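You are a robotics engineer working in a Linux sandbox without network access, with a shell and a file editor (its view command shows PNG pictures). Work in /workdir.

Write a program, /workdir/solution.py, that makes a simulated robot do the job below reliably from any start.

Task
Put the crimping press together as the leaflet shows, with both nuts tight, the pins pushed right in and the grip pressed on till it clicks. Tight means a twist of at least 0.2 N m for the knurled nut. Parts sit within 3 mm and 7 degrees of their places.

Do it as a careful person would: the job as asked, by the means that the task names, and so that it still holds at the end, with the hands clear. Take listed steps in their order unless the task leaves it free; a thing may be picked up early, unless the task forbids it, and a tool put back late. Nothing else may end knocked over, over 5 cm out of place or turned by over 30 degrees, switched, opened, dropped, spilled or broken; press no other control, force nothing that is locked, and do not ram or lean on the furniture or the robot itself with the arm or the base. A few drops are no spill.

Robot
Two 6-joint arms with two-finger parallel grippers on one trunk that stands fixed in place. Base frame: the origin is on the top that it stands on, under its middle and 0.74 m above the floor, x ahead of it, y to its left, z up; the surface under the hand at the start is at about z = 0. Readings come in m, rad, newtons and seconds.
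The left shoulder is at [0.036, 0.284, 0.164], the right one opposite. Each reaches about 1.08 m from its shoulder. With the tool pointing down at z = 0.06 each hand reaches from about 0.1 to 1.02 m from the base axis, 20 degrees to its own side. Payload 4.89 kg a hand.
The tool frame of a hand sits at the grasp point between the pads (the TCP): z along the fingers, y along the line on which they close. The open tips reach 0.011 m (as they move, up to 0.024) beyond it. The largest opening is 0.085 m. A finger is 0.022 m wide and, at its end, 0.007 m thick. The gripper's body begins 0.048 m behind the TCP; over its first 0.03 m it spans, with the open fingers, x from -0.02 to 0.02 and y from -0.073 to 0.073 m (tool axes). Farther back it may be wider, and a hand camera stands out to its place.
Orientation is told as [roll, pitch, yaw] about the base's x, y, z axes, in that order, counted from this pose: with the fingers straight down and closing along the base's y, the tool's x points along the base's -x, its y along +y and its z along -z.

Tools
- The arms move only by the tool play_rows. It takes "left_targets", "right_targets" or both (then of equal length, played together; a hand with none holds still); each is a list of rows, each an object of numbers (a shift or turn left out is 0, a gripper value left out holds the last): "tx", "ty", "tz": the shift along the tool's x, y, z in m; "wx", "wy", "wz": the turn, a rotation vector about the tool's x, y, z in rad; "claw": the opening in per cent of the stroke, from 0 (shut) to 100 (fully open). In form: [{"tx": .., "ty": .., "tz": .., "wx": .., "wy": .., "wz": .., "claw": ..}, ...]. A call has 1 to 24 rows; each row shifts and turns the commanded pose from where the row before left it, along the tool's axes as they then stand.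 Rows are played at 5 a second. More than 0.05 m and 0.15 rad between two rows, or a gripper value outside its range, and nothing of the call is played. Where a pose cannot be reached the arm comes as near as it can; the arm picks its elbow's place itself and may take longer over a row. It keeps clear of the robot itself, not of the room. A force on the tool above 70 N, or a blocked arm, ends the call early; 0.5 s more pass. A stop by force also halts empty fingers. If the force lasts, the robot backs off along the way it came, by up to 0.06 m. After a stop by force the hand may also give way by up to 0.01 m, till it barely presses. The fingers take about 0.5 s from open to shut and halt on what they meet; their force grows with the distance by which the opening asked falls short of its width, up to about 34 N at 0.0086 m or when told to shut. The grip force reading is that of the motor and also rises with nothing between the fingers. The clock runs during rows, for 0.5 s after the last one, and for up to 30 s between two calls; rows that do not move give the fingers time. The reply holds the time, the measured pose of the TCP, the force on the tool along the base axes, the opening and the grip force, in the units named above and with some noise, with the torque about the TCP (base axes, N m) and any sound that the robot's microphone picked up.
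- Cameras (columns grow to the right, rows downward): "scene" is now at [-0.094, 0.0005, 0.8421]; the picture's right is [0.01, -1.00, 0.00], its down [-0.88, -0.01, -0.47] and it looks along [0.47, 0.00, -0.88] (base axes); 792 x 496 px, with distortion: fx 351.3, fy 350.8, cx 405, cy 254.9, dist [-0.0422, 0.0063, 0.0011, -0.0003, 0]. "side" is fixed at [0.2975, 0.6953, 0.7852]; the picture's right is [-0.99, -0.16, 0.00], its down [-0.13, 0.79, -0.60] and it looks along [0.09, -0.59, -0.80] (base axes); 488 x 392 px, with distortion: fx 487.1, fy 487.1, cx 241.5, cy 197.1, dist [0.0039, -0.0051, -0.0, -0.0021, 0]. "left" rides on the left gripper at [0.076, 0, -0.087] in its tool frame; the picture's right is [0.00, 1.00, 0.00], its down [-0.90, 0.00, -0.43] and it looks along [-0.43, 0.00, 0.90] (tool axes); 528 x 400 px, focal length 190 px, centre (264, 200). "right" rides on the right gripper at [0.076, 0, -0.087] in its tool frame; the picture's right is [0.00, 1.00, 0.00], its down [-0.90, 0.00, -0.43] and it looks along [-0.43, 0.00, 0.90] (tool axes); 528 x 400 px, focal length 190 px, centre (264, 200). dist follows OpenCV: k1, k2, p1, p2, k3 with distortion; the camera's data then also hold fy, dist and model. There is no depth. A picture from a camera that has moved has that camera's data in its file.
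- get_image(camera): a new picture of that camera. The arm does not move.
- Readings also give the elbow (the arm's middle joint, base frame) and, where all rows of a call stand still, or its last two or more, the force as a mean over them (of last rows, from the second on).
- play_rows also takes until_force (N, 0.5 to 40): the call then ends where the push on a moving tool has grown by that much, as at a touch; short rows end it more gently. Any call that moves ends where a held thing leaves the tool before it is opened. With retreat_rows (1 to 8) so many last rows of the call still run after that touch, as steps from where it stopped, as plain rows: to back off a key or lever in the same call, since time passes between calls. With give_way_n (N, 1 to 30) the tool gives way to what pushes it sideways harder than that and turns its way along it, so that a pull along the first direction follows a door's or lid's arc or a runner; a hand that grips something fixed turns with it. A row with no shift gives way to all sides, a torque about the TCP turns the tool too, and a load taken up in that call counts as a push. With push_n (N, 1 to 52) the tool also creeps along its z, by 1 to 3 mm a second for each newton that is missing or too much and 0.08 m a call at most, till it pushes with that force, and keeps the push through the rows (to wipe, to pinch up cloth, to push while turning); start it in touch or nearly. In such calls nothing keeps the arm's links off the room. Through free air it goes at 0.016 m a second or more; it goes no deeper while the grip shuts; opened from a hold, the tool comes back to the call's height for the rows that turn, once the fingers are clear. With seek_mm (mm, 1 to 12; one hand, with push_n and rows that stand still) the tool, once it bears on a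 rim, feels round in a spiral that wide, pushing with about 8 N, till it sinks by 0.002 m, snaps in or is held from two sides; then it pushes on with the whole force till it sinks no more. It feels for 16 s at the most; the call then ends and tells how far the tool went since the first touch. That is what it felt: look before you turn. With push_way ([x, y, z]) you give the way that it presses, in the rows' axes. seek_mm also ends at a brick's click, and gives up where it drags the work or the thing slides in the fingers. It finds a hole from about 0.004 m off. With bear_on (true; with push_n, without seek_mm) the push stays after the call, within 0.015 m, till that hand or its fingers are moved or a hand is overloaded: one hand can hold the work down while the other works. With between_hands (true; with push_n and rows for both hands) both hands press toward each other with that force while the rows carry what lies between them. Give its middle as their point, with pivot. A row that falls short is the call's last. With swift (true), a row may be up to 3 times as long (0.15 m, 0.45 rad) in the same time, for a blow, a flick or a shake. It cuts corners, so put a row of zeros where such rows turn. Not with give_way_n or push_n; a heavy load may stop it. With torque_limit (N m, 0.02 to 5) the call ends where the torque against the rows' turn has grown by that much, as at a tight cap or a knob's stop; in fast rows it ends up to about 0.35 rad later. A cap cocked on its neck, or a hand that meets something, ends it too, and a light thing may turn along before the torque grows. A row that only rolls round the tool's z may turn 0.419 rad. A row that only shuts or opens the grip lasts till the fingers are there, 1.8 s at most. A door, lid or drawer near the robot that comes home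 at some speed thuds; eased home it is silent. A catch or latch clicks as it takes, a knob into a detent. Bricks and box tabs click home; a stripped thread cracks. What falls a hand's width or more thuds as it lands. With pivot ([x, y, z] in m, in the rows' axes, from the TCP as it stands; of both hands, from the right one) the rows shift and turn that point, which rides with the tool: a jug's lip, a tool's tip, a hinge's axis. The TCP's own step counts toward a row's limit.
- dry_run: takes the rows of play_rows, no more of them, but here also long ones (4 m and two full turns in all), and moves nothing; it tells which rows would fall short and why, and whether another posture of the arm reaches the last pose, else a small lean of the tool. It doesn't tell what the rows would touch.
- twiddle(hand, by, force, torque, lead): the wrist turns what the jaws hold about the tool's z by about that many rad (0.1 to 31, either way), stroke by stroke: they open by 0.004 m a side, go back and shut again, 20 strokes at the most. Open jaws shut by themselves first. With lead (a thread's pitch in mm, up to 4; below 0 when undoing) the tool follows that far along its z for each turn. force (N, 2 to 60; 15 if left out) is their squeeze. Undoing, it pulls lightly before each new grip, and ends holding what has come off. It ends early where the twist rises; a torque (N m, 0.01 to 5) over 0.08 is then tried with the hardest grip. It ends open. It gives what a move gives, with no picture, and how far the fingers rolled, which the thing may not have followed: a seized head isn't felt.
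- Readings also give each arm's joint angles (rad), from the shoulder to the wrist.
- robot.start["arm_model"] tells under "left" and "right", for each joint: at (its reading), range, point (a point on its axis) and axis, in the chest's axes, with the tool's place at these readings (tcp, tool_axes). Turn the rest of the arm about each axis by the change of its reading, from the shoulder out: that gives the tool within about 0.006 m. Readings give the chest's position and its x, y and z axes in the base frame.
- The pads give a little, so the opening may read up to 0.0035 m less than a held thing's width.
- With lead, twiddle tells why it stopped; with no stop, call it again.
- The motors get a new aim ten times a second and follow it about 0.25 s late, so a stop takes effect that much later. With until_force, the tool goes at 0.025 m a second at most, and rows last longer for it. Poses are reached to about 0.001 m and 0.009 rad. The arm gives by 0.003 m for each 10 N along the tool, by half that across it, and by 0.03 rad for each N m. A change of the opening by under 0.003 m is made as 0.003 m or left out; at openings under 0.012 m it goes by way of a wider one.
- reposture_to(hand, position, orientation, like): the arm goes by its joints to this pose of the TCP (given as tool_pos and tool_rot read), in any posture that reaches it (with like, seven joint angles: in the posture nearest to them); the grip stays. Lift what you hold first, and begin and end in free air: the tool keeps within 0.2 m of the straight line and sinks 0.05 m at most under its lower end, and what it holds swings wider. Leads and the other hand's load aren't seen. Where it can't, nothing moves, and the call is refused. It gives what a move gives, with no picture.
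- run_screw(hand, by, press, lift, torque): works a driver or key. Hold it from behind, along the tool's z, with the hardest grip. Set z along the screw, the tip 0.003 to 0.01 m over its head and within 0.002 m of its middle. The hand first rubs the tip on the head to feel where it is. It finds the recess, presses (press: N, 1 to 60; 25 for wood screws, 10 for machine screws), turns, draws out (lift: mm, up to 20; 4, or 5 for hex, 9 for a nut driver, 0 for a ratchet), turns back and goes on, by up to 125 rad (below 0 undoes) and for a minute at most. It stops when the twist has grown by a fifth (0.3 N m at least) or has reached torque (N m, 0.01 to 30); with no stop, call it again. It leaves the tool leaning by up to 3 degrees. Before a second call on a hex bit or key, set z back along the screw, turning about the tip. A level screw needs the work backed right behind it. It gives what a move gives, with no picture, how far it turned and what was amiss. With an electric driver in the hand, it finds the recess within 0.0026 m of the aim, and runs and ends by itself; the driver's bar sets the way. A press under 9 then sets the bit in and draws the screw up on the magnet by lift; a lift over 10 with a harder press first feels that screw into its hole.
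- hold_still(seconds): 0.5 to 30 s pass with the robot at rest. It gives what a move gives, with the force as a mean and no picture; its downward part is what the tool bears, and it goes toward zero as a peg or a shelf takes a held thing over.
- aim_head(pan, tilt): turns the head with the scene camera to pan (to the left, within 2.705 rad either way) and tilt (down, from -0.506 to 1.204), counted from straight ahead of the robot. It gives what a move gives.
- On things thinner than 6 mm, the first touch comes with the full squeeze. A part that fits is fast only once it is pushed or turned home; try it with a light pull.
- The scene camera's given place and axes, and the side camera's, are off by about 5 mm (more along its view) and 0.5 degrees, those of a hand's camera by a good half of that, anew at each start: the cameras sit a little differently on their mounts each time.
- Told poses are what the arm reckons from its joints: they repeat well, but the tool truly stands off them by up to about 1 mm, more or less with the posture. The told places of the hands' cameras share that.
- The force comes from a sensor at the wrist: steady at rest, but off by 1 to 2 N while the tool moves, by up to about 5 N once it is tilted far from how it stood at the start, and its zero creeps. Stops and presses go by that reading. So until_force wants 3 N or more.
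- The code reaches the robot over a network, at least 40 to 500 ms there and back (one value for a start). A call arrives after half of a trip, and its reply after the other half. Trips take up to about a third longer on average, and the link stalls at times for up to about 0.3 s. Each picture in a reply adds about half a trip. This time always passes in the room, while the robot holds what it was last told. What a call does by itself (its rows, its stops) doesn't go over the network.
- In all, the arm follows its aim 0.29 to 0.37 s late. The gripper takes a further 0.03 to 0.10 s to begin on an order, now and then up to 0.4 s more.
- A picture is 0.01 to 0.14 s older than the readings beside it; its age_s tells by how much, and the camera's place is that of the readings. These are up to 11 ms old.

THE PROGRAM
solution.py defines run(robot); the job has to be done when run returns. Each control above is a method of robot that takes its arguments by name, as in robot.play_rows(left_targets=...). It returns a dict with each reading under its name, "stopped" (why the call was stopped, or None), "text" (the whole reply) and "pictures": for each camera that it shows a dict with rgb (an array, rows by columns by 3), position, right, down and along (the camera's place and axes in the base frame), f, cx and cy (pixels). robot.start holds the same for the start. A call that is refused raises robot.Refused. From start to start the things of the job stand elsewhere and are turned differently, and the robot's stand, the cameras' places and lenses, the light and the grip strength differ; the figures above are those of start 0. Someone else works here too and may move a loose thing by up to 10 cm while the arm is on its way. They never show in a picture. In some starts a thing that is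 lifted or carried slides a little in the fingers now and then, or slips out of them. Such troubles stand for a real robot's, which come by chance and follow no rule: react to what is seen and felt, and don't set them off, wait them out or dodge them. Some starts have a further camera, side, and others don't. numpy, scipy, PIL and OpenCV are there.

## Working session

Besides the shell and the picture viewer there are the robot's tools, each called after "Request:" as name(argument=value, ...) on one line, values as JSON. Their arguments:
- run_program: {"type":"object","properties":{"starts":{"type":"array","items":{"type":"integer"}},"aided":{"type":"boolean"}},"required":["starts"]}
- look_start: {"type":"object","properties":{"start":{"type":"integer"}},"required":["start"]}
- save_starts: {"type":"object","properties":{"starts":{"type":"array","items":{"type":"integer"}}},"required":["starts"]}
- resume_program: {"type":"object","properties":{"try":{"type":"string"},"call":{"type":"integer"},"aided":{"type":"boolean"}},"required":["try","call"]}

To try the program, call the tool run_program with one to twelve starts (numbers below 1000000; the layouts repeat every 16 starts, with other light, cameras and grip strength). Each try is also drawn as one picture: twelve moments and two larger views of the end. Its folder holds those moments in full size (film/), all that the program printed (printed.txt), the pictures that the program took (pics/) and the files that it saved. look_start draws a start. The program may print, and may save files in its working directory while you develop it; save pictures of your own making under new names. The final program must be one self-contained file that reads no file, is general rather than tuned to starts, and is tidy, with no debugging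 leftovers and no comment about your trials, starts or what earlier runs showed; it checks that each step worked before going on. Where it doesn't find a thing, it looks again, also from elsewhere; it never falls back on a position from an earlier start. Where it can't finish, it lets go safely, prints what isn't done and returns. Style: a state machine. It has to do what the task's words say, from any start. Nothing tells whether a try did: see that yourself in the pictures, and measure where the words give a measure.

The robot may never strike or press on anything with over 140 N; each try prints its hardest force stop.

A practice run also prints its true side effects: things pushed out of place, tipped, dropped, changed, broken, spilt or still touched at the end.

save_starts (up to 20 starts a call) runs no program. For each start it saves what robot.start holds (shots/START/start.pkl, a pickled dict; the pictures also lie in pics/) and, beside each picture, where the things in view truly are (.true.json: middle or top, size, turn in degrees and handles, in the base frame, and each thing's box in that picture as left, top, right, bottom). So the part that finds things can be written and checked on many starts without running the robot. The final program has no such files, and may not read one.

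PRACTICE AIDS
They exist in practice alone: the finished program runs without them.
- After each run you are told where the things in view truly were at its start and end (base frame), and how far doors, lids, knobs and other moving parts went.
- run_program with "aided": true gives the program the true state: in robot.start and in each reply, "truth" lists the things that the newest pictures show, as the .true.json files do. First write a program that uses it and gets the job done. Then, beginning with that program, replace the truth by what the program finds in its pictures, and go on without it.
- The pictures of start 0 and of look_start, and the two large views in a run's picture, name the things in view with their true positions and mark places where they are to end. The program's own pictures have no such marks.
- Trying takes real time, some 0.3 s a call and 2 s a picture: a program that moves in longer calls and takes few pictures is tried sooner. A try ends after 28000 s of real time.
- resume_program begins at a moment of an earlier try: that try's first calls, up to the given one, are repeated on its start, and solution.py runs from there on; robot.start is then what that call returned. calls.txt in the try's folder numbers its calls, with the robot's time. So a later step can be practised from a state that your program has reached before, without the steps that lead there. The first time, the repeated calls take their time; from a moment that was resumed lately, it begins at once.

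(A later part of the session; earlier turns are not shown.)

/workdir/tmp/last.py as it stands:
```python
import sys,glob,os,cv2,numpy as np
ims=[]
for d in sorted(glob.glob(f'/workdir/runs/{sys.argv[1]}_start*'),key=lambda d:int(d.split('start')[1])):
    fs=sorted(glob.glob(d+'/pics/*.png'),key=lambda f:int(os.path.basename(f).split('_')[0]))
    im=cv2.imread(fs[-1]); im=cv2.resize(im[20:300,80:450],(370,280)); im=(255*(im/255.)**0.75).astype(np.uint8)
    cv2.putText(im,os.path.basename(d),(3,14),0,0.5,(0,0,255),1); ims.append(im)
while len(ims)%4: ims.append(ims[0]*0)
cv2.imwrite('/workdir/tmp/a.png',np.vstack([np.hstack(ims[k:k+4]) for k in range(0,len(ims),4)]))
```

Request:
run_program(starts=[224,225,226,227,228,229,230,231,232,233,234,235])

```text
start 224: the program ran to its end; ended at 1185 s after 490 calls; force stops 0; side effects: none; picture: runs/032_start224/film.png
truly, at the start (base frame, m): anvil die middle [0.225, 0.086, 0.02], turned 84.0 degrees; die pin middle [0.463, 0.215, 0.057], turned -90.0 degrees; spring seat middle [0.222, 0.377, 0.015], turned -91.0 degrees; return spring middle [0.279, -0.133, 0.029], turned -119.0 degrees; guide bush middle [0.392, -0.013, 0.019], turned 88.0 degrees; spring seat middle [0.243, 0.325, 0.015], turned -141.0 degrees; return spring middle [0.329, 0.178, 0.029], turned -148.0 degrees; guide bush middle [0.438, 0.164, 0.019], turned -158.0 degrees; ram plate middle [0.392, 0.407, 0.017], turned -6.0 degrees; crimping punch middle [0.537, 0.283, 0.007], turned -117.0 degrees; thrust cap middle [0.224, -0.278, 0.025], turned -80.0 degrees; press head middle [0.472, 0.008, 0.029], turned -93.0 degrees; cam lever middle [0.435, -0.197, 0.047], turned -90.0 degrees; pivot pin middle [0.35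, -0.14, 0.025], turned -90.0 degrees; knurled nut middle [0.2, -0.133, 0.01], turned -70.0 degrees; knurled nut middle [0.317, -0.19, 0.017], turned -26.0 degrees
truly, at the end (base frame, m): anvil die middle [0.32, 0.036, 0.044], turned 90.0 degrees; die pin middle [0.294, 0.035, 0.035], turned -81.0 degrees; spring seat middle [0.32, -0.04, 0.039], turned -61.0 degrees; return spring middle [0.319, -0.04, 0.065], turned -145.0 degrees; guide bush middle [0.32, -0.04, 0.094], turned 42.0 degrees; spring seat middle [0.32, 0.112, 0.039], turned -111.0 degrees; return spring middle [0.32, 0.112, 0.065], turned -115.0 degrees; guide bush middle [0.32, 0.111, 0.094], turned -171.0 degrees; ram plate middle [0.319, 0.036, 0.097], turned -90.0 degrees; crimping punch middle [0.319, 0.036, 0.089], turned 67.0 degrees; press head middle [0.319, 0.036, 0.145], turned -90.0 degrees; cam lever middle [0.32, -0.011, 0.173], turned -92.0 degrees; pivot pin middle [0.314, 0.036, 0.152], turned -90.0 degrees; knurled nut middle [0.32, 0.111, 0.146], turned -123.0 degrees; knurled nut middle [0.32, -0.041, 0.146], turned -76.0 degrees; lever grip middle [0.32, -0.073, 0.195], turned 75.0 degrees
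the anvil die is in
the die pin is in
the spring seat is in
the spring seat is in
the return spring is in
the return spring is in
the guide bush is in
the guide bush is not where it was
the guide bush is in
the ram plate is in
ALIGN: the crimping punch slipped from the fingers
the crimping punch is in
INSERT: the thrust cap stopped 3.7 mm short of its place
the thrust cap has slid in the fingers
the thrust cap is in
the press head is in
the knurled nut has slid in the fingers
the knurled nut is in
the knurled nut is in
the cam lever is not where it was
the cam lever is in
the pivot pin is in
the grip is in
the press is assembled

start 225: the program ran to its end; ended at 1008 s after 433 calls; force stops 0; side effects: none; picture: runs/032_start225/film.png
truly, at the start (base frame, m): anvil die middle [0.211, 0.154, 0.02], turned -65.0 degrees; die pin middle [0.463, 0.115, 0.057], turned -90.0 degrees; spring seat middle [0.314, 0.106, 0.015], turned -71.0 degrees; return spring middle [0.447, 0.264, 0.029], turned 167.0 degrees; guide bush middle [0.424, 0.125, 0.019], turned 151.0 degrees; spring seat middle [0.274, 0.151, 0.015], turned 67.0 degrees; return spring middle [0.325, 0.157, 0.029], turned -90.0 degrees; guide bush middle [0.449, 0.071, 0.019], turned 48.0 degrees; ram plate middle [0.256, 0.299, 0.017], turned 153.0 degrees; crimping punch middle [0.428, 0.176, 0.034], turned -176.0 degrees; thrust cap middle [0.213, -0.417, 0.025], turned 155.0 degrees; press head middle [0.395, -0.056, 0.029], turned 92.0 degrees; cam lever middle [0.435, -0.296, 0.047], turned -90.0 degrees; pivot pin middle [0.35, -0.24, 0.025], turned -90.0 degrees; knurled nut middle [0.199, -0.204, 0.009], turned -30.0 degrees; knurled nut middle [0.255, -0.28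, 0.017], turned -90.0 degrees
truly, at the end (base frame, m): anvil die middle [0.32, -0.065, 0.044], turned -90.0 degrees; die pin middle [0.294, -0.065, 0.035], turned -72.0 degrees; spring seat middle [0.32, 0.011, 0.039], turned -47.0 degrees; return spring middle [0.319, -0.142, 0.065], turned -180.0 degrees; guide bush middle [0.32, -0.141, 0.094], turned 149.0 degrees; spring seat middle [0.32, -0.141, 0.039], turned 106.0 degrees; return spring middle [0.32, 0.011, 0.065], turned -71.0 degrees; guide bush middle [0.32, 0.011, 0.094], turned 137.0 degrees; ram plate middle [0.32, -0.065, 0.097], turned 90.0 degrees; crimping punch middle [0.32, -0.065, 0.089], turned -149.0 degrees; thrust cap middle [0.32, -0.065, 0.124], turned 127.0 degrees; press head middle [0.319, -0.065, 0.145], turned -90.0 degrees; cam lever middle [0.32, -0.112, 0.173], turned -92.0 degrees; pivot pin middle [0.314, -0.065, 0.152], turned -90.0 degrees; knurled nut middle [0.32, 0.011, 0.146], turned -87.0 degrees; knurled nut middle [0.32, -0.141, 0.146], turned -129.0 degrees
the anvil die is in
the die pin is in
the spring seat is in
the spring seat is in
the return spring is in
the return spring is in
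the guide bush is in
the guide bush is in
the ram plate is in
the crimping punch is in
the thrust cap is in
the press head is in
the knurled nut has slid in the fingers
the knurled nut is in
the knurled nut is in
the cam lever is in
the pivot pin is in
the grip is in
the press is assembled

start 226: the program ran to its end; ended at 882 s after 418 calls; force stops 0; side effects: none; picture: runs/032_start226/film.png
truly, at the start (base frame, m): anvil die middle [0.423, 0.214, 0.02], turned 101.0 degrees; die pin middle [0.463, 0.115, 0.057], turned -90.0 degrees; spring seat middle [0.203, 0.08, 0.011], turned -19.0 degrees; return spring middle [0.308, -0.201, 0.029], turned 129.0 degrees; guide bush middle [0.388, -0.073, 0.019], turned -88.0 degrees; spring seat middle [0.242, 0.179, 0.015], turned -24.0 degrees; return spring middle [0.336, 0.145, 0.029], turned -136.0 degrees; guide bush middle [0.404, 0.035, 0.019], turned -148.0 degrees; ram plate middle [0.34, 0.292, 0.017], turned -81.0 degrees; crimping punch middle [0.512, 0.228, 0.025], turned 136.0 degrees; press head middle [0.45, -0.065, 0.029], turned -90.0 degrees; cam lever middle [0.435, -0.296, 0.047], turned -90.0 degrees; pivot pin middle [0.35, -0.24, 0.025], turned -90.0 degrees; knurled nut middle [0.23, -0.104, 0.017], turned -41.0 degrees; knurled nut middle [0.283, -0.276, 0.017], turned 134.0 degrees; lever grip middle [0.335, -0.33, 0.03], turned -90.0 degrees
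truly, at the end (base frame, m): anvil die middle [0.321, -0.065, 0.044], turned 90.0 degrees; die pin middle [0.295, -0.065, 0.035], turned -66.0 degrees; spring seat middle [0.321, 0.011, 0.039], turned 13.0 degrees; return spring middle [0.321, -0.142, 0.065], turned 108.0 degrees; guide bush middle [0.32, -0.141, 0.094], turned -113.0 degrees; spring seat middle [0.321, -0.141, 0.039], turned 9.0 degrees; return spring middle [0.321, 0.011, 0.065], turned -111.0 degrees; guide bush middle [0.32, 0.011, 0.094], turned -116.0 degrees; ram plate middle [0.321, -0.065, 0.097], turned -90.0 degrees; crimping punch middle [0.32, -0.065, 0.089], turned 150.0 degrees; press head middle [0.321, -0.065, 0.145], turned -90.0 degrees; cam lever middle [0.321, -0.111, 0.173], turned -92.0 degrees; pivot pin middle [0.315, -0.064, 0.152], turned -90.0 degrees; knurled nut middle [0.32, 0.011, 0.146], turned -90.0 degrees; knurled nut middle [0.32, -0.141, 0.146], turned 68.0 degrees; lever grip middle [0.321, -0.173, 0.195], turned -11.0 degrees
the anvil die is in
the die pin is in
the spring seat is in
the spring seat is in
the return spring is in
the return spring is in
the guide bush is in
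the guide bush is in
the ram plate is in
the crimping punch is in
the thrust cap is in
the press head is in
the knurled nut is in
the knurled nut is in
the cam lever is in
the pivot pin is in
the grip is in
the press is assembled

start 227: the program ran to its end; ended at 997 s after 436 calls; force stops 0; side effects: none; picture: runs/032_start227/film.png
truly, at the start (base frame, m): anvil die middle [0.22, 0.08, 0.02], turned 57.0 degrees; die pin middle [0.463, 0.115, 0.057], turned -90.0 degrees; spring seat middle [0.279, 0.079, 0.015], turned 138.0 degrees; return spring middle [0.512, 0.247, 0.02], turned 101.0 degrees; guide bush middle [0.429, 0.081, 0.019], turned -69.0 degrees; spring seat middle [0.214, 0.252, 0.015], turned -122.0 degrees; return spring middle [0.23, -0.037, 0.029], turned -46.0 degrees; guide bush middle [0.393, -0.074, 0.019], turned -122.0 degrees; ram plate middle [0.348, 0.321, 0.016], turned -23.0 degrees; crimping punch middle [0.324, 0.184, 0.034], turned 134.0 degrees; thrust cap middle [0.285, -0.342, 0.025], turned 146.0 degrees; press head middle [0.482, -0.166, 0.029], turned 89.0 degrees; cam lever middle [0.435, -0.296, 0.047], turned -90.0 degrees; pivot pin middle [0.35, -0.24, 0.025], turned -90.0 degrees; knurled nut middle [0.23, -0.104, 0.017], turned -102.0 degrees; knurled nut middle [0.249, -0.267, 0.017], turned -100.0 degrees
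truly, at the end (base frame, m): anvil die middle [0.32, -0.065, 0.044], turned 90.0 degrees; die pin middle [0.294, -0.065, 0.035], turned -63.0 degrees; spring seat middle [0.32, 0.011, 0.039], turned 163.0 degrees; return spring middle [0.321, -0.141, 0.065], turned 105.0 degrees; guide bush middle [0.32, 0.011, 0.094], turned -70.0 degrees; spring seat middle [0.32, -0.14, 0.039], turned -76.0 degrees; return spring middle [0.321, 0.011, 0.065], turned -72.0 degrees; guide bush middle [0.32, -0.141, 0.094], turned -148.0 degrees; ram plate middle [0.32, -0.065, 0.097], turned -90.0 degrees; crimping punch middle [0.32, -0.065, 0.089], turned 158.0 degrees; thrust cap middle [0.32, -0.064, 0.124], turned 146.0 degrees; press head middle [0.32, -0.064, 0.145], turned -90.0 degrees; cam lever middle [0.319, -0.11, 0.173], turned -87.0 degrees; pivot pin middle [0.314, -0.064, 0.152], turned -90.0 degrees; knurled nut middle [0.32, 0.012, 0.146], turned -162.0 degrees; knurled nut middle [0.32, -0.14, 0.146], turned -138.0 degrees
the anvil die is in
the die pin is in
the spring seat is in
the spring seat is in
the return spring is in
the return spring is in
PICK: the fingers missed the guide bush
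the guide bush is in
the guide bush is in
the ram plate is in
the crimping punch is in
the thrust cap is in
the press head is in
the knurled nut is in
the knurled nut is in
the cam lever is in
the pivot pin is in
the grip has slid in the fingers
the grip is in
the press is assembled

start 228: the program ran to its end; ended at 982 s after 422 calls; force stops 0; side effects: none; picture: runs/032_start228/film.png
truly, at the start (base frame, m): anvil die middle [0.202, 0.155, 0.02], turned 71.0 degrees; die pin middle [0.413, 0.115, 0.057], turned -90.0 degrees; spring seat middle [0.449, 0.206, 0.015], turned 158.0 degrees; return spring middle [0.484, 0.262, 0.011], turned 87.0 degrees; guide bush middle [0.351, -0.123, 0.019], turned 146.0 degrees; spring seat middle [0.389, 0.248, 0.015], turned 18.0 degrees; return spring middle [0.186, 0.253, 0.029], turned 0.0 degrees; guide bush middle [0.409, 0.081, 0.019], turned 66.0 degrees; ram plate middle [0.31, 0.339, 0.015], turned 109.0 degrees; crimping punch middle [0.263, 0.102, 0.034], turned 58.0 degrees; thrust cap middle [0.261, -0.418, 0.025], turned -103.0 degrees; press head middle [0.4, -0.065, 0.029], turned -90.0 degrees; cam lever middle [0.385, -0.297, 0.047], turned -90.0 degrees; pivot pin middle [0.3, -0.24, 0.025], turned -90.0 degrees; knurled nut middle [0.238, -0.216, 0.017], turned -176.0 degrees; knurled nut middle [0.205, -0.28, 0.017], turned -90.0 degrees
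truly, at the end (base frame, m): anvil die middle [0.27, -0.064, 0.044], turned 90.0 degrees; die pin middle [0.244, -0.064, 0.035], turned -58.0 degrees; spring seat middle [0.269, 0.011, 0.039], turned 132.0 degrees; return spring middle [0.27, -0.14, 0.065], turned -169.0 degrees; guide bush middle [0.27, -0.14, 0.094], turned 99.0 degrees; spring seat middle [0.27, -0.141, 0.039], turned 39.0 degrees; return spring middle [0.269, 0.012, 0.065], turned 74.0 degrees; guide bush middle [0.269, 0.012, 0.094], turned 162.0 degrees; ram plate middle [0.269, -0.064, 0.097], turned 90.0 degrees; crimping punch middle [0.269, -0.064, 0.089], turned 84.0 degrees; thrust cap middle [0.269, -0.064, 0.124], turned -116.0 degrees; press head middle [0.269, -0.065, 0.145], turned -90.0 degrees; cam lever middle [0.27, -0.111, 0.173], turned -94.0 degrees; pivot pin middle [0.264, -0.065, 0.152], turned -89.0 degrees; knurled nut middle [0.269, 0.012, 0.146], turned 132.0 degrees; knurled nut middle [0.27, -0.14, 0.146], turned -158.0 degrees
the anvil die is in
the die pin is in
the spring seat is in
the spring seat is in
the return spring is in
the return spring is in
the guide bush is in
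the guide bush is in
the ram plate is not where it was
the ram plate is in
the crimping punch is in
the thrust cap is in
the press head is in
the knurled nut is in
the knurled nut is in
the cam lever is in
the pivot pin is in
the grip is in
the press is assembled

start 229: the program ran to its end; ended at 818 s after 433 calls; force stops 0; side effects: none; picture: runs/032_start229/film.png
truly, at the start (base frame, m): anvil die middle [0.275, 0.205, 0.02], turned -179.0 degrees; die pin middle [0.463, 0.215, 0.057], turned -90.0 degrees; spring seat middle [0.211, 0.008, 0.015], turned 168.0 degrees; return spring middle [0.235, 0.055, 0.029], turned 1.0 degrees; guide bush middle [0.491, 0.168, 0.019], turned 37.0 degrees; spring seat middle [0.423, 0.3, 0.015], turned 160.0 degrees; return spring middle [0.228, 0.135, 0.029], turned 123.0 degrees; guide bush middle [0.389, 0.18, 0.019], turned 42.0 degrees; ram plate middle [0.3, 0.403, 0.017], turned -49.0 degrees; crimping punch middle [0.199, 0.251, 0.025], turned 69.0 degrees; thrust cap middle [0.27, -0.272, 0.025], turned 25.0 degrees; press head middle [0.45, 0.035, 0.029], turned -90.0 degrees; cam lever middle [0.435, -0.197, 0.047], turned -90.0 degrees; pivot pin middle [0.35, -0.14, 0.025], turned -90.0 degrees; knurled nut middle [0.309, -0.097, 0.017], turned 107.0 degrees; knurled nut middle [0.245, -0.17, 0.017], turned 145.0 degrees
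truly, at the end (base frame, m): anvil die middle [0.32, 0.035, 0.044], turned -90.0 degrees; die pin middle [0.294, 0.035, 0.035], turned -74.0 degrees; spring seat middle [0.32, 0.111, 0.039], turned -144.0 degrees; return spring middle [0.321, -0.04, 0.065], turned 36.0 degrees; guide bush middle [0.32, -0.041, 0.094], turned 52.0 degrees; spring seat middle [0.32, -0.041, 0.039], turned 165.0 degrees; return spring middle [0.32, 0.112, 0.065], turned 148.0 degrees; guide bush middle [0.32, 0.111, 0.094], turned 59.0 degrees; ram plate middle [0.32, 0.035, 0.097], turned -90.0 degrees; crimping punch middle [0.32, 0.035, 0.089], turned 144.0 degrees; thrust cap middle [0.32, 0.035, 0.124], turned -7.0 degrees; press head middle [0.32, 0.035, 0.145], turned -90.0 degrees; cam lever middle [0.32, -0.011, 0.173], turned -88.0 degrees; pivot pin middle [0.315, 0.035, 0.152], turned -89.0 degrees; knurled nut middle [0.32, 0.111, 0.146], turned 127.0 degrees; knurled nut middle [0.32, -0.041, 0.146], turned 89.0 degrees
the anvil die is in
the die pin is in
the spring seat is in
the spring seat is in
the return spring is in
the return spring is in
PICK: the fingers missed the guide bush
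the guide bush is in
the guide bush is in
the ram plate is in
the crimping punch is not where it was
the crimping punch is in
the thrust cap is in
the press head is in
the knurled nut is in
the knurled nut is in
the cam lever is in
the pivot pin is in
the grip is in
the press is assembled

start 230: the program ran to its end; ended at 1003 s after 486 calls; force stops 0; side effects: none; picture: runs/032_start230/film.png
truly, at the start (base frame, m): anvil die middle [0.223, -0.016, 0.02], turned 141.0 degrees; die pin middle [0.463, 0.115, 0.057], turned -90.0 degrees; spring seat middle [0.203, 0.09, 0.012], turned 57.0 degrees; return spring middle [0.325, 0.095, 0.029], turned -90.0 degrees; guide bush middle [0.488, 0.008, 0.019], turned -50.0 degrees; spring seat middle [0.425, 0.199, 0.015], turned 74.0 degrees; return spring middle [0.284, 0.074, 0.029], turned 95.0 degrees; guide bush middle [0.385, 0.12, 0.019], turned -19.0 degrees; ram plate middle [0.28, 0.284, 0.017], turned 145.0 degrees; crimping punch middle [0.481, 0.259, 0.034], turned -61.0 degrees; thrust cap middle [0.177, -0.399, 0.016], turned -55.0 degrees; press head middle [0.427, -0.099, 0.029], turned -90.0 degrees; cam lever middle [0.435, -0.297, 0.047], turned -90.0 degrees; pivot pin middle [0.35, -0.24, 0.025], turned -90.0 degrees; knurled nut middle [0.194, -0.249, 0.013], turned -89.0 degrees; knurled nut middle [0.231, -0.298, 0.017], turned -10.0 degrees
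truly, at the end (base frame, m): anvil die middle [0.321, -0.065, 0.044], turned 90.0 degrees; die pin middle [0.295, -0.065, 0.035], turned -42.0 degrees; spring seat middle [0.321, 0.011, 0.039], turned 70.0 degrees; return spring middle [0.32, -0.141, 0.065], turned -54.0 degrees; guide bush middle [0.32, -0.141, 0.094], turned -20.0 degrees; spring seat middle [0.32, -0.141, 0.039], turned 89.0 degrees; return spring middle [0.321, 0.01, 0.065], turned 137.0 degrees; guide bush middle [0.322, 0.011, 0.094], turned 10.0 degrees; ram plate middle [0.321, -0.065, 0.097], turned 89.0 degrees; crimping punch middle [0.321, -0.065, 0.089], turned -56.0 degrees; thrust cap middle [0.321, -0.065, 0.124], turned -78.0 degrees; press head middle [0.321, -0.065, 0.145], turned -90.0 degrees; cam lever middle [0.321, -0.111, 0.173], turned -92.0 degrees; pivot pin middle [0.315, -0.065, 0.152], turned -90.0 degrees; knurled nut middle [0.32, -0.141, 0.146], turned -156.0 degrees; knurled nut middle [0.321, 0.011, 0.146], turned -62.0 degrees
the anvil die is in
ALIGN: the die pin slipped from the fingers
the die pin is in
PICK: the spring seat slipped from the fingers
the spring seat is in
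the spring seat is in
the return spring is in
the return spring is in
the guide bush is in
the guide bush is in
the ram plate is in
the crimping punch is in
the thrust cap is in
the press head is in
the knurled nut is in
the knurled nut is in
the cam lever is in
the pivot pin is in
INSERT: the grip stopped 2.9 mm short of its place
the grip has to be put in anew
the grip is in
the press is assembled

start 231: the program ran to its end; ended at 900 s after 423 calls; force stops 0; side effects: none; picture: runs/032_start231/film.png
truly, at the start (base frame, m): anvil die middle [0.231, 0.101, 0.02], turned 35.0 degrees; die pin middle [0.463, 0.115, 0.057], turned -90.0 degrees; spring seat middle [0.321, 0.061, 0.015], turned 85.0 degrees; return spring middle [0.221, 0.045, 0.029], turned 102.0 degrees; guide bush middle [0.403, -0.155, 0.019], turned 123.0 degrees; spring seat middle [0.229, 0.254, 0.015], turned -114.0 degrees; return spring middle [0.427, 0.204, 0.029], turned 43.0 degrees; guide bush middle [0.397, 0.139, 0.019], turned 11.0 degrees; ram plate middle [0.376, 0.291, 0.017], turned -29.0 degrees; crimping punch middle [0.51, 0.197, 0.025], turned -92.0 degrees; thrust cap middle [0.194, -0.41, 0.019], turned -179.0 degrees; press head middle [0.45, -0.065, 0.029], turned -90.0 degrees; cam lever middle [0.435, -0.297, 0.047], turned -90.0 degrees; pivot pin middle [0.35, -0.24, 0.025], turned -90.0 degrees; knurled nut middle [0.214, -0.178, 0.017], turned 126.0 degrees; knurled nut middle [0.293, -0.259, 0.017], turned 81.0 degrees
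truly, at the end (base frame, m): anvil die middle [0.321, -0.064, 0.044], turned 90.0 degrees; die pin middle [0.295, -0.065, 0.035], turned -64.0 degrees; spring seat middle [0.321, 0.012, 0.039], turned 20.0 degrees; return spring middle [0.32, 0.012, 0.065], turned 141.0 degrees; guide bush middle [0.321, -0.141, 0.094], turned 107.0 degrees; spring seat middle [0.32, -0.141, 0.039], turned -77.0 degrees; return spring middle [0.321, -0.141, 0.065], turned 47.0 degrees; guide bush middle [0.321, 0.011, 0.094], turned 28.0 degrees; ram plate middle [0.32, -0.065, 0.097], turned -90.0 degrees; crimping punch middle [0.321, -0.064, 0.089], turned -80.0 degrees; thrust cap middle [0.321, -0.064, 0.124], turned 162.0 degrees; press head middle [0.321, -0.064, 0.145], turned -90.0 degrees; cam lever middle [0.321, -0.11, 0.173], turned -95.0 degrees; pivot pin middle [0.315, -0.064, 0.152], turned -91.0 degrees; knurled nut middle [0.321, 0.011, 0.146], turned 77.0 degrees; knurled nut middle [0.321, -0.141, 0.146], turned 39.0 degrees
the anvil die is in
the die pin is in
the spring seat is in
the spring seat is in
the return spring is in
the return spring is not where it was
the return spring is in
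the guide bush is in
the guide bush is in
the ram plate is in
the crimping punch is in
the thrust cap has slid in the fingers
the thrust cap is in
the press head is in
the knurled nut is in
the knurled nut is in
the cam lever is in
the pivot pin is in
the grip is in
the press is assembled

start 232: the program ran to its end; ended at 1064 s after 447 calls; force stops 0; side effects: none; picture: runs/032_start232/film.png
truly, at the start (base frame, m): anvil die middle [0.211, 0.277, 0.02], turned 130.0 degrees; die pin middle [0.463, 0.115, 0.057], turned -90.0 degrees; spring seat middle [0.282, 0.168, 0.015], turned -114.0 degrees; return spring middle [0.178, -0.169, 0.011], turned -91.0 degrees; guide bush middle [0.404, 0.158, 0.019], turned -153.0 degrees; spring seat middle [0.213, 0.168, 0.015], turned -81.0 degrees; return spring middle [0.315, 0.096, 0.029], turned 113.0 degrees; guide bush middle [0.401, -0.054, 0.019], turned -4.0 degrees; ram plate middle [0.357, 0.299, 0.017], turned -56.0 degrees; crimping punch middle [0.511, 0.266, 0.025], turned 12.0 degrees; press head middle [0.45, -0.065, 0.029], turned -90.0 degrees; cam lever middle [0.435, -0.297, 0.047], turned -90.0 degrees; pivot pin middle [0.35, -0.24, 0.025], turned -90.0 degrees; knurled nut middle [0.228, -0.235, 0.017], turned -169.0 degrees; knurled nut middle [0.291, -0.286, 0.017], turned -26.0 degrees; lever grip middle [0.384, -0.319, 0.021], turned 132.0 degrees
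truly, at the end (base frame, m): anvil die middle [0.32, -0.065, 0.044], turned -90.0 degrees; die pin middle [0.294, -0.065, 0.035], turned -59.0 degrees; spring seat middle [0.32, 0.011, 0.039], turned -79.0 degrees; return spring middle [0.32, -0.141, 0.065], turned 132.0 degrees; guide bush middle [0.32, -0.141, 0.094], turned -135.0 degrees; spring seat middle [0.32, -0.141, 0.039], turned -45.0 degrees; return spring middle [0.32, 0.012, 0.065], turned 144.0 degrees; guide bush middle [0.32, 0.011, 0.094], turned -33.0 degrees; ram plate middle [0.32, -0.065, 0.097], turned -90.0 degrees; crimping punch middle [0.32, -0.065, 0.089], turned 31.0 degrees; thrust cap middle [0.32, -0.065, 0.124], turned -4.0 degrees; press head middle [0.319, -0.064, 0.145], turned -90.0 degrees; cam lever middle [0.32, -0.111, 0.173], turned -94.0 degrees; pivot pin middle [0.314, -0.064, 0.152], turned -90.0 degrees; knurled nut middle [0.32, 0.011, 0.146], turned 152.0 degrees; knurled nut middle [0.32, -0.141, 0.146], turned -66.0 degrees
the anvil die is in
the die pin is in
the spring seat is in
the spring seat is in
the return spring is in
the return spring is in
the guide bush is in
the guide bush is in
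the ram plate is in
the crimping punch is in
the thrust cap is in
the press head is in
the knurled nut is in
the knurled nut is in
the cam lever is in
the pivot pin is in
the grip is in
the press is assembled

start 233: the program ran to its end; ended at 845 s after 432 calls; force stops 0; side effects: none; picture: runs/032_start233/film.png
truly, at the start (base frame, m): anvil die middle [0.226, 0.312, 0.02], turned -65.0 degrees; die pin middle [0.463, 0.165, 0.057], turned -90.0 degrees; spring seat middle [0.234, 0.183, 0.015], turned -126.0 degrees; return spring middle [0.325, 0.145, 0.029], turned -90.0 degrees; guide bush middle [0.392, 0.176, 0.019], turned 105.0 degrees; spring seat middle [0.217, 0.056, 0.015], turned -28.0 degrees; return spring middle [0.218, 0.236, 0.029], turned -32.0 degrees; guide bush middle [0.404, 0.099, 0.019], turned 44.0 degrees; ram plate middle [0.385, 0.342, 0.017], turned 179.0 degrees; crimping punch middle [0.283, 0.123, 0.034], turned 140.0 degrees; thrust cap middle [0.287, -0.275, 0.025], turned -89.0 degrees; press head middle [0.45, -0.015, 0.029], turned -90.0 degrees; cam lever middle [0.435, -0.247, 0.047], turned -90.0 degrees; pivot pin middle [0.35, -0.19, 0.025], turned -90.0 degrees; knurled nut middle [0.2, -0.19, 0.011], turned 124.0 degrees; knurled nut middle [0.196, -0.236, 0.013], turned 89.0 degrees
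truly, at the end (base frame, m): anvil die middle [0.321, -0.016, 0.044], turned 90.0 degrees; die pin middle [0.294, -0.015, 0.035], turned -72.0 degrees; spring seat middle [0.32, -0.092, 0.039], turned -103.0 degrees; return spring middle [0.321, 0.061, 0.065], turned -71.0 degrees; guide bush middle [0.32, -0.091, 0.094], turned 133.0 degrees; spring seat middle [0.321, 0.061, 0.039], turned 11.0 degrees; return spring middle [0.321, -0.091, 0.065], turned 0.0 degrees; guide bush middle [0.321, 0.061, 0.094], turned 73.0 degrees; ram plate middle [0.32, -0.015, 0.097], turned 90.0 degrees; crimping punch middle [0.321, -0.015, 0.089], turned 168.0 degrees; thrust cap middle [0.321, -0.015, 0.124], turned -106.0 degrees; press head middle [0.321, -0.016, 0.145], turned -90.0 degrees; cam lever middle [0.321, -0.062, 0.173], turned -91.0 degrees; pivot pin middle [0.316, -0.016, 0.152], turned -91.0 degrees; knurled nut middle [0.321, 0.061, 0.146], turned 92.0 degrees; knurled nut middle [0.32, -0.091, 0.146], turned 28.0 degrees
the anvil die is in
the die pin is in
the spring seat is in
the spring seat is in
the return spring is in
the return spring is in
the guide bush is in
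the guide bush is in
the ram plate is in
the crimping punch is in
the thrust cap is in
the press head is in
the knurled nut has slid in the fingers
the knurled nut is in
the knurled nut is in
the cam lever is in
the pivot pin is in
the grip is in
the press is assembled

start 234: the program ran to its end; ended at 876 s after 415 calls; force stops 0; side effects: none; picture: runs/032_start234/film.png
truly, at the start (base frame, m): anvil die middle [0.199, 0.094, 0.017], turned -90.0 degrees; die pin middle [0.463, 0.065, 0.057], turned -90.0 degrees; spring seat middle [0.288, 0.124, 0.015], turned -120.0 degrees; return spring middle [0.231, -0.136, 0.029], turned -108.0 degrees; guide bush middle [0.412, 0.063, 0.019], turned -40.0 degrees; spring seat middle [0.214, 0.224, 0.015], turned -21.0 degrees; return spring middle [0.282, 0.031, 0.029], turned 16.0 degrees; guide bush middle [0.438, 0.007, 0.019], turned -76.0 degrees; ram plate middle [0.331, 0.222, 0.017], turned 35.0 degrees; crimping punch middle [0.51, 0.199, 0.025], turned 96.0 degrees; thrust cap middle [0.281, -0.421, 0.025], turned 165.0 degrees; press head middle [0.45, -0.115, 0.029], turned -90.0 degrees; cam lever middle [0.435, -0.346, 0.047], turned -90.0 degrees; pivot pin middle [0.35, -0.29, 0.025], turned -90.0 degrees; knurled nut middle [0.22, -0.237, 0.017], turned -95.0 degrees; knurled nut middle [0.212, -0.323, 0.017], turned 117.0 degrees
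truly, at the end (base frame, m): anvil die middle [0.32, -0.115, 0.044], turned -90.0 degrees; die pin middle [0.294, -0.115, 0.035], turned -59.0 degrees; spring seat middle [0.32, -0.039, 0.039], turned -91.0 degrees; return spring middle [0.32, -0.19, 0.065], turned -146.0 degrees; guide bush middle [0.32, -0.191, 0.094], turned -12.0 degrees; spring seat middle [0.32, -0.191, 0.039], turned 16.0 degrees; return spring middle [0.32, -0.039, 0.065], turned 49.0 degrees; guide bush middle [0.32, -0.039, 0.094], turned -18.0 degrees; ram plate middle [0.321, -0.115, 0.097], turned -90.0 degrees; crimping punch middle [0.32, -0.114, 0.089], turned 121.0 degrees; thrust cap middle [0.32, -0.114, 0.124], turned 165.0 degrees; press head middle [0.32, -0.115, 0.145], turned -90.0 degrees; cam lever middle [0.32, -0.161, 0.173], turned -91.0 degrees; pivot pin middle [0.314, -0.114, 0.152], turned -90.0 degrees; knurled nut middle [0.32, -0.039, 0.146], turned -162.0 degrees; knurled nut middle [0.32, -0.191, 0.146], turned 52.0 degrees
the anvil die is in
the die pin is in
the spring seat is in
the spring seat is in
the return spring is in
the return spring is in
the guide bush is in
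the guide bush is in
the ram plate is in
the crimping punch is in
the thrust cap is in
the press head is in
the knurled nut is in
the knurled nut is in
the cam lever is in
the pivot pin is in
the grip is in
the press is assembled

start 235: the program ran to its end; ended at 947 s after 452 calls; force stops 0; side effects: none; picture: runs/032_start235/film.png
truly, at the start (base frame, m): anvil die middle [0.211, 0.272, 0.02], turned -17.0 degrees; die pin middle [0.463, 0.115, 0.057], turned -90.0 degrees; spring seat middle [0.307, 0.073, 0.015], turned -169.0 degrees; return spring middle [0.234, -0.098, 0.029], turned 25.0 degrees; guide bush middle [0.495, -0.039, 0.019], turned -105.0 degrees; spring seat middle [0.411, 0.163, 0.015], turned -137.0 degrees; return spring middle [0.294, 0.141, 0.029], turned -89.0 degrees; guide bush middle [0.355, 0.139, 0.019], turned 26.0 degrees; ram plate middle [0.363, 0.291, 0.017], turned 141.0 degrees; crimping punch middle [0.231, 0.032, 0.034], turned 128.0 degrees; thrust cap middle [0.264, -0.393, 0.025], turned -14.0 degrees; press head middle [0.409, -0.089, 0.029], turned -96.0 degrees; cam lever middle [0.435, -0.297, 0.047], turned -90.0 degrees; pivot pin middle [0.35, -0.24, 0.025], turned -90.0 degrees; knurled nut middle [0.2, -0.265, 0.011], turned 118.0 degrees; knurled nut middle [0.255, -0.28, 0.017], turned -90.0 degrees
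truly, at the end (base frame, m): anvil die middle [0.32, -0.065, 0.044], turned 90.0 degrees; die pin middle [0.294, -0.065, 0.035], turned -61.0 degrees; spring seat middle [0.32, 0.012, 0.039], turned -131.0 degrees; return spring middle [0.321, -0.14, 0.065], turned -1.0 degrees; guide bush middle [0.32, -0.14, 0.094], turned -135.0 degrees; spring seat middle [0.32, -0.141, 0.039], turned -117.0 degrees; return spring middle [0.321, 0.011, 0.065], turned -57.0 degrees; guide bush middle [0.321, 0.011, 0.094], turned 55.0 degrees; ram plate middle [0.32, -0.064, 0.097], turned 90.0 degrees; thrust cap middle [0.32, -0.065, 0.124], turned -31.0 degrees; press head middle [0.32, -0.065, 0.145], turned -91.0 degrees; cam lever middle [0.32, -0.111, 0.173], turned -90.0 degrees; pivot pin middle [0.315, -0.064, 0.152], turned -90.0 degrees; knurled nut middle [0.32, -0.141, 0.146], turned 88.0 degrees; knurled nut middle [0.32, 0.011, 0.146], turned -128.0 degrees; lever grip middle [0.319, -0.173, 0.195], turned 134.0 degrees
the anvil die is in
the die pin is in
the spring seat is in
the spring seat is in
the return spring is in
the return spring is in
the guide bush is in
the guide bush is in
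the ram plate is in
the crimping punch is in
the thrust cap is in
ALIGN: the press head slipped from the fingers
the press head is in
the knurled nut is in
the knurled nut is in
the cam lever is in
the pivot pin is in
ALIGN: the grip slipped from the fingers
the grip is in
the press is assembled
```

```bash
cd /workdir && python3 tmp/last.py 032 && ls runs/032_start224 && cat runs/031_start320/notes.txt | tail -60
```

```text
calls.txt
film
film.png
pics
printed.txt
solution.py
  [653 1497s] grip 26.9 25.6 <[ 0.57 -0.16  0.72] [-2  3 -6]> [-0.5  1.1 -0.1] 37.7
  [656 1502s] frame 0.23 [0.17 0.93 0.5 ] [ 0.01 -0.41  0.78]
  [656 1502s] in hand 118 148 0.56 0.68 drift 5.5 <[14.79  0.17  4.56] [   3 -477    3]>
  [658 1505s] advance 24 left 23.35 <[ 0.09 -0.46  0.5 ] [ 2  1 -2]> [-0.5  0.1 -0.8] [-0.02 -0.09  0.01]
  [659 1507s] advance 17 left 17.04 <[-0.05 -0.36 -0.3 ] [-7  3  4]> [-0.4  0.6 -1.2] [-0.12 -0.06  0.02]
  [660 1508s] advance 7 left 7.04 <[-0.   -0.55 -0.  ] [-7  1  5]> [-0.7  0.8 -0.9] [-0.14 -0.11  0.06]
  [661 1510s] advance -2.4 left 6.32 <[-0.06 -0.65 -0.36] [-7  1  5]> [-0.5  0.2 -0.7] [-0.1  -0.07  0.02]
  [662 1511s] advance -3.3599999999999994 left 6.23 <[-0.07 -0.65 -0.4 ] [-7  6  4]> [-0.3  0.1 -0.2] [-0.1  -0.05  0.02]
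INSERT: the grip stopped 3.2 mm short of its place
  [665 1514s] frame 0.25 [0.3  0.81 0.43] [ 0.01 -0.2   0.39]
  [665 1514s] in hand 116 146 0.55 0.66 drift 6.0 <[15.2  -0.07  4.38] [  -2 -531   -1]>
  [667 1519s] frame 0.25 [ 0.93  0.48 -0.46] [-0.73  4.34  3.02]
  [667 1519s] witness 124 167 0.4 0.53 <[14.69  0.09  3.85] [   3 -513    0]>
the grip has slid in the fingers
  [670 1527s] advance 24 left 23.58 <[ 0.24 -0.47 -0.69] [ 6 -2  0]> [ 0.2  0.1 -2. ] [-0.15  0.07  0.02]
  [671 1528s] advance 17 left 21.48 <[ 0.03 -0.02 -0.08] [-4 -2  1]> [ 0.4 -0.5 -1.3] [-0.11  0.1   0.  ]
  [672 1530s] advance 17 left 21.45 <[-0.03 -0.02  0.09] [-4 -2  1]> [ 0.4 -0.8 -1.5] [-0.1   0.09 -0.02]
  [673 1547s] seek None left 20.22 <[ 0.38  0.41 -1.07] [-18   3  -3]>
  [674 1548s] advance 17 left 20.21 <[-0.09 -0.27  0.24] [4 1 1]> [ 0.4 -1.1 -1. ] [-0.12  0.09  0.  ]
  [675 1566s] seek None left 18.77 <[-0.    0.41  0.  ] [31  2  9]>
  [676 1567s] advance 17 left 18.04 <[-0.01  0.3   0.03] [14 -1  2]> [ 0.4  0.5 -1.5] [-0.13  0.09  0.01]
  [677 1568s] advance 7 left 8.34 <[ 0.18  0.26 -0.52] [-16  -7  -5]> [ 0.3 -2.8  1.3] [-0.05  0.08  0.01]
  [678 1570s] advance -2.4 left 7.91 <[ 0.24  0.72 -0.66] [-15 -10  -4]> [ 0.5 -0.1 -0.2] [-0.07  0.11 -0.03]
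  [679 1571s] advance -3.3599999999999994 left 6.94 <[ 0.32  0.78 -0.89] [-16  -4  -5]> [0.4 0.  0. ] [-0.09  0.07  0.01]
INSERT: the grip stopped 3.9 mm short of its place
  [682 1575s] frame 0.27 [ 0.81  1.49 -0.2 ] [ 0.25 -0.01  0.9 ]
  [682 1575s] in hand 146 151 0.67 0.7 drift 2.2 <[-4.72  0.19  1.62] [  5 183  -3]>
  [684 1580s] frame 0.3 [ 1.05  1.04 -0.98] [-2.21  3.93  1.77]
  [684 1580s] witness 150 156 0.5 0.52 <[ 2.06 -0.33  1.18] [-12 -57   0]>
  [687 1587s] advance 24 left 23.28 <[ 0.02  0.33 -0.04] [ 2 -5  0]> [ 0.2  0.  -1.8] [-0.1   0.08  0.02]
  [688 1589s] advance 17 left 16.98 <[-0.04 -0.54  0.1 ] [-4  5 -3]> [ 0.4 -0.5 -1.5] [-0.03  0.1  -0.02]
  [689 1590s] advance 7 left 13.18 <[-0.   -0.51  0.01] [-6  3 -3]> [-0.3  0.3 -1.3] [-0.08  0.02  0.06]
  [690 1592s] advance 7 left 10.42 <[ 0.27 -0.82 -0.77] [-6  4 -3]> [ 0.4  0.5 -1.6] [-0.14  0.1  -0.01]
  [691 1596s] seek stopped in row 2 (right hand): it sank and bears again, or is held from two sides; the commanded pose is now the measured one left 3.09 <[ 1.7  -0.71 -4.79] [-2 28 -2]>
  [692 1598s] advance -2.4 left 3.47 <[-0.04 -0.04  0.12] [ 1  8 -1]> [ 0.4 -0.4 -0.5] [-0.14  0.07  0.02]
  [695 1601s] frame 0.32 [-0.42  1.83 -0.18] [-1.22 -0.71 -4.3 ]
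  [695 1601s] check [-30.9   -0.19   0.28] [-34.71  -0.21  11.59]
  [699 1609s] frame 0.32 [-0.42  1.83 -0.18] [-1.22 -0.71 -4.3 ]
  [699 1609s] frame 0.31 [0.45 1.72 0.72] [-0.12  0.54 -1.23]
  [699 1609s] frame 0.29 [-0.14  0.74  0.92] [ 0.1   0.05 -0.07]
  [699 1609s] check [-103.2    -0.22    0.52] [-111.31   -0.23   12.53]
the grip is not in its place
  [706 1631s] search [323.19 -51.17 191.5 ] lacks []
  [706 1631s] == grip  right cost 21.0 hold 9.0 lean 43->32 short 0.0 [ 356. -117.   20.]
  [710 1657s] refit 2 261 0.77 [-0.27 -0.    0.42] 1.3 True
PICK: the fingers met something over the grip
  [721 1685s] search [ 355.56 -116.84   20.91] lacks []
  [721 1685s] == grip  left cost 19.1 hold 5.6 lean 43->32 short 0.0 [ 356. -117.   21.]
  [726 1713s] refit 2 225 0.67 [-0.45 -0.04  0.39] 0.2 True
PICK: the fingers met something over the grip
  [739 1746s] search [ 355.11 -116.88   21.3 ] lacks []
  [739 1746s] == grip  right cost 15.6 hold 6.4 lean 24->10 short 0.0 [ 355. -117.   21.]
  [744 1766s] refit 2 252 0.72 [0.19 0.08 0.32] 0.3 True
PICK: the fingers met something over the grip
  [754 1787s] search [ 355.3  -116.8    21.62] lacks []
  [754 1787s] == grip  left cost 15.1 hold 2.0 lean 43->32 short 0.0 [ 355. -117.   22.]
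  [759 1809s] refit 2 225 0.66 [-0.29 -0.05 -0.18] 0.9 True
PICK: the fingers met something over the grip
  [771 1840s] search [ 355.01 -116.86   21.44] lacks []
not done: grip
```

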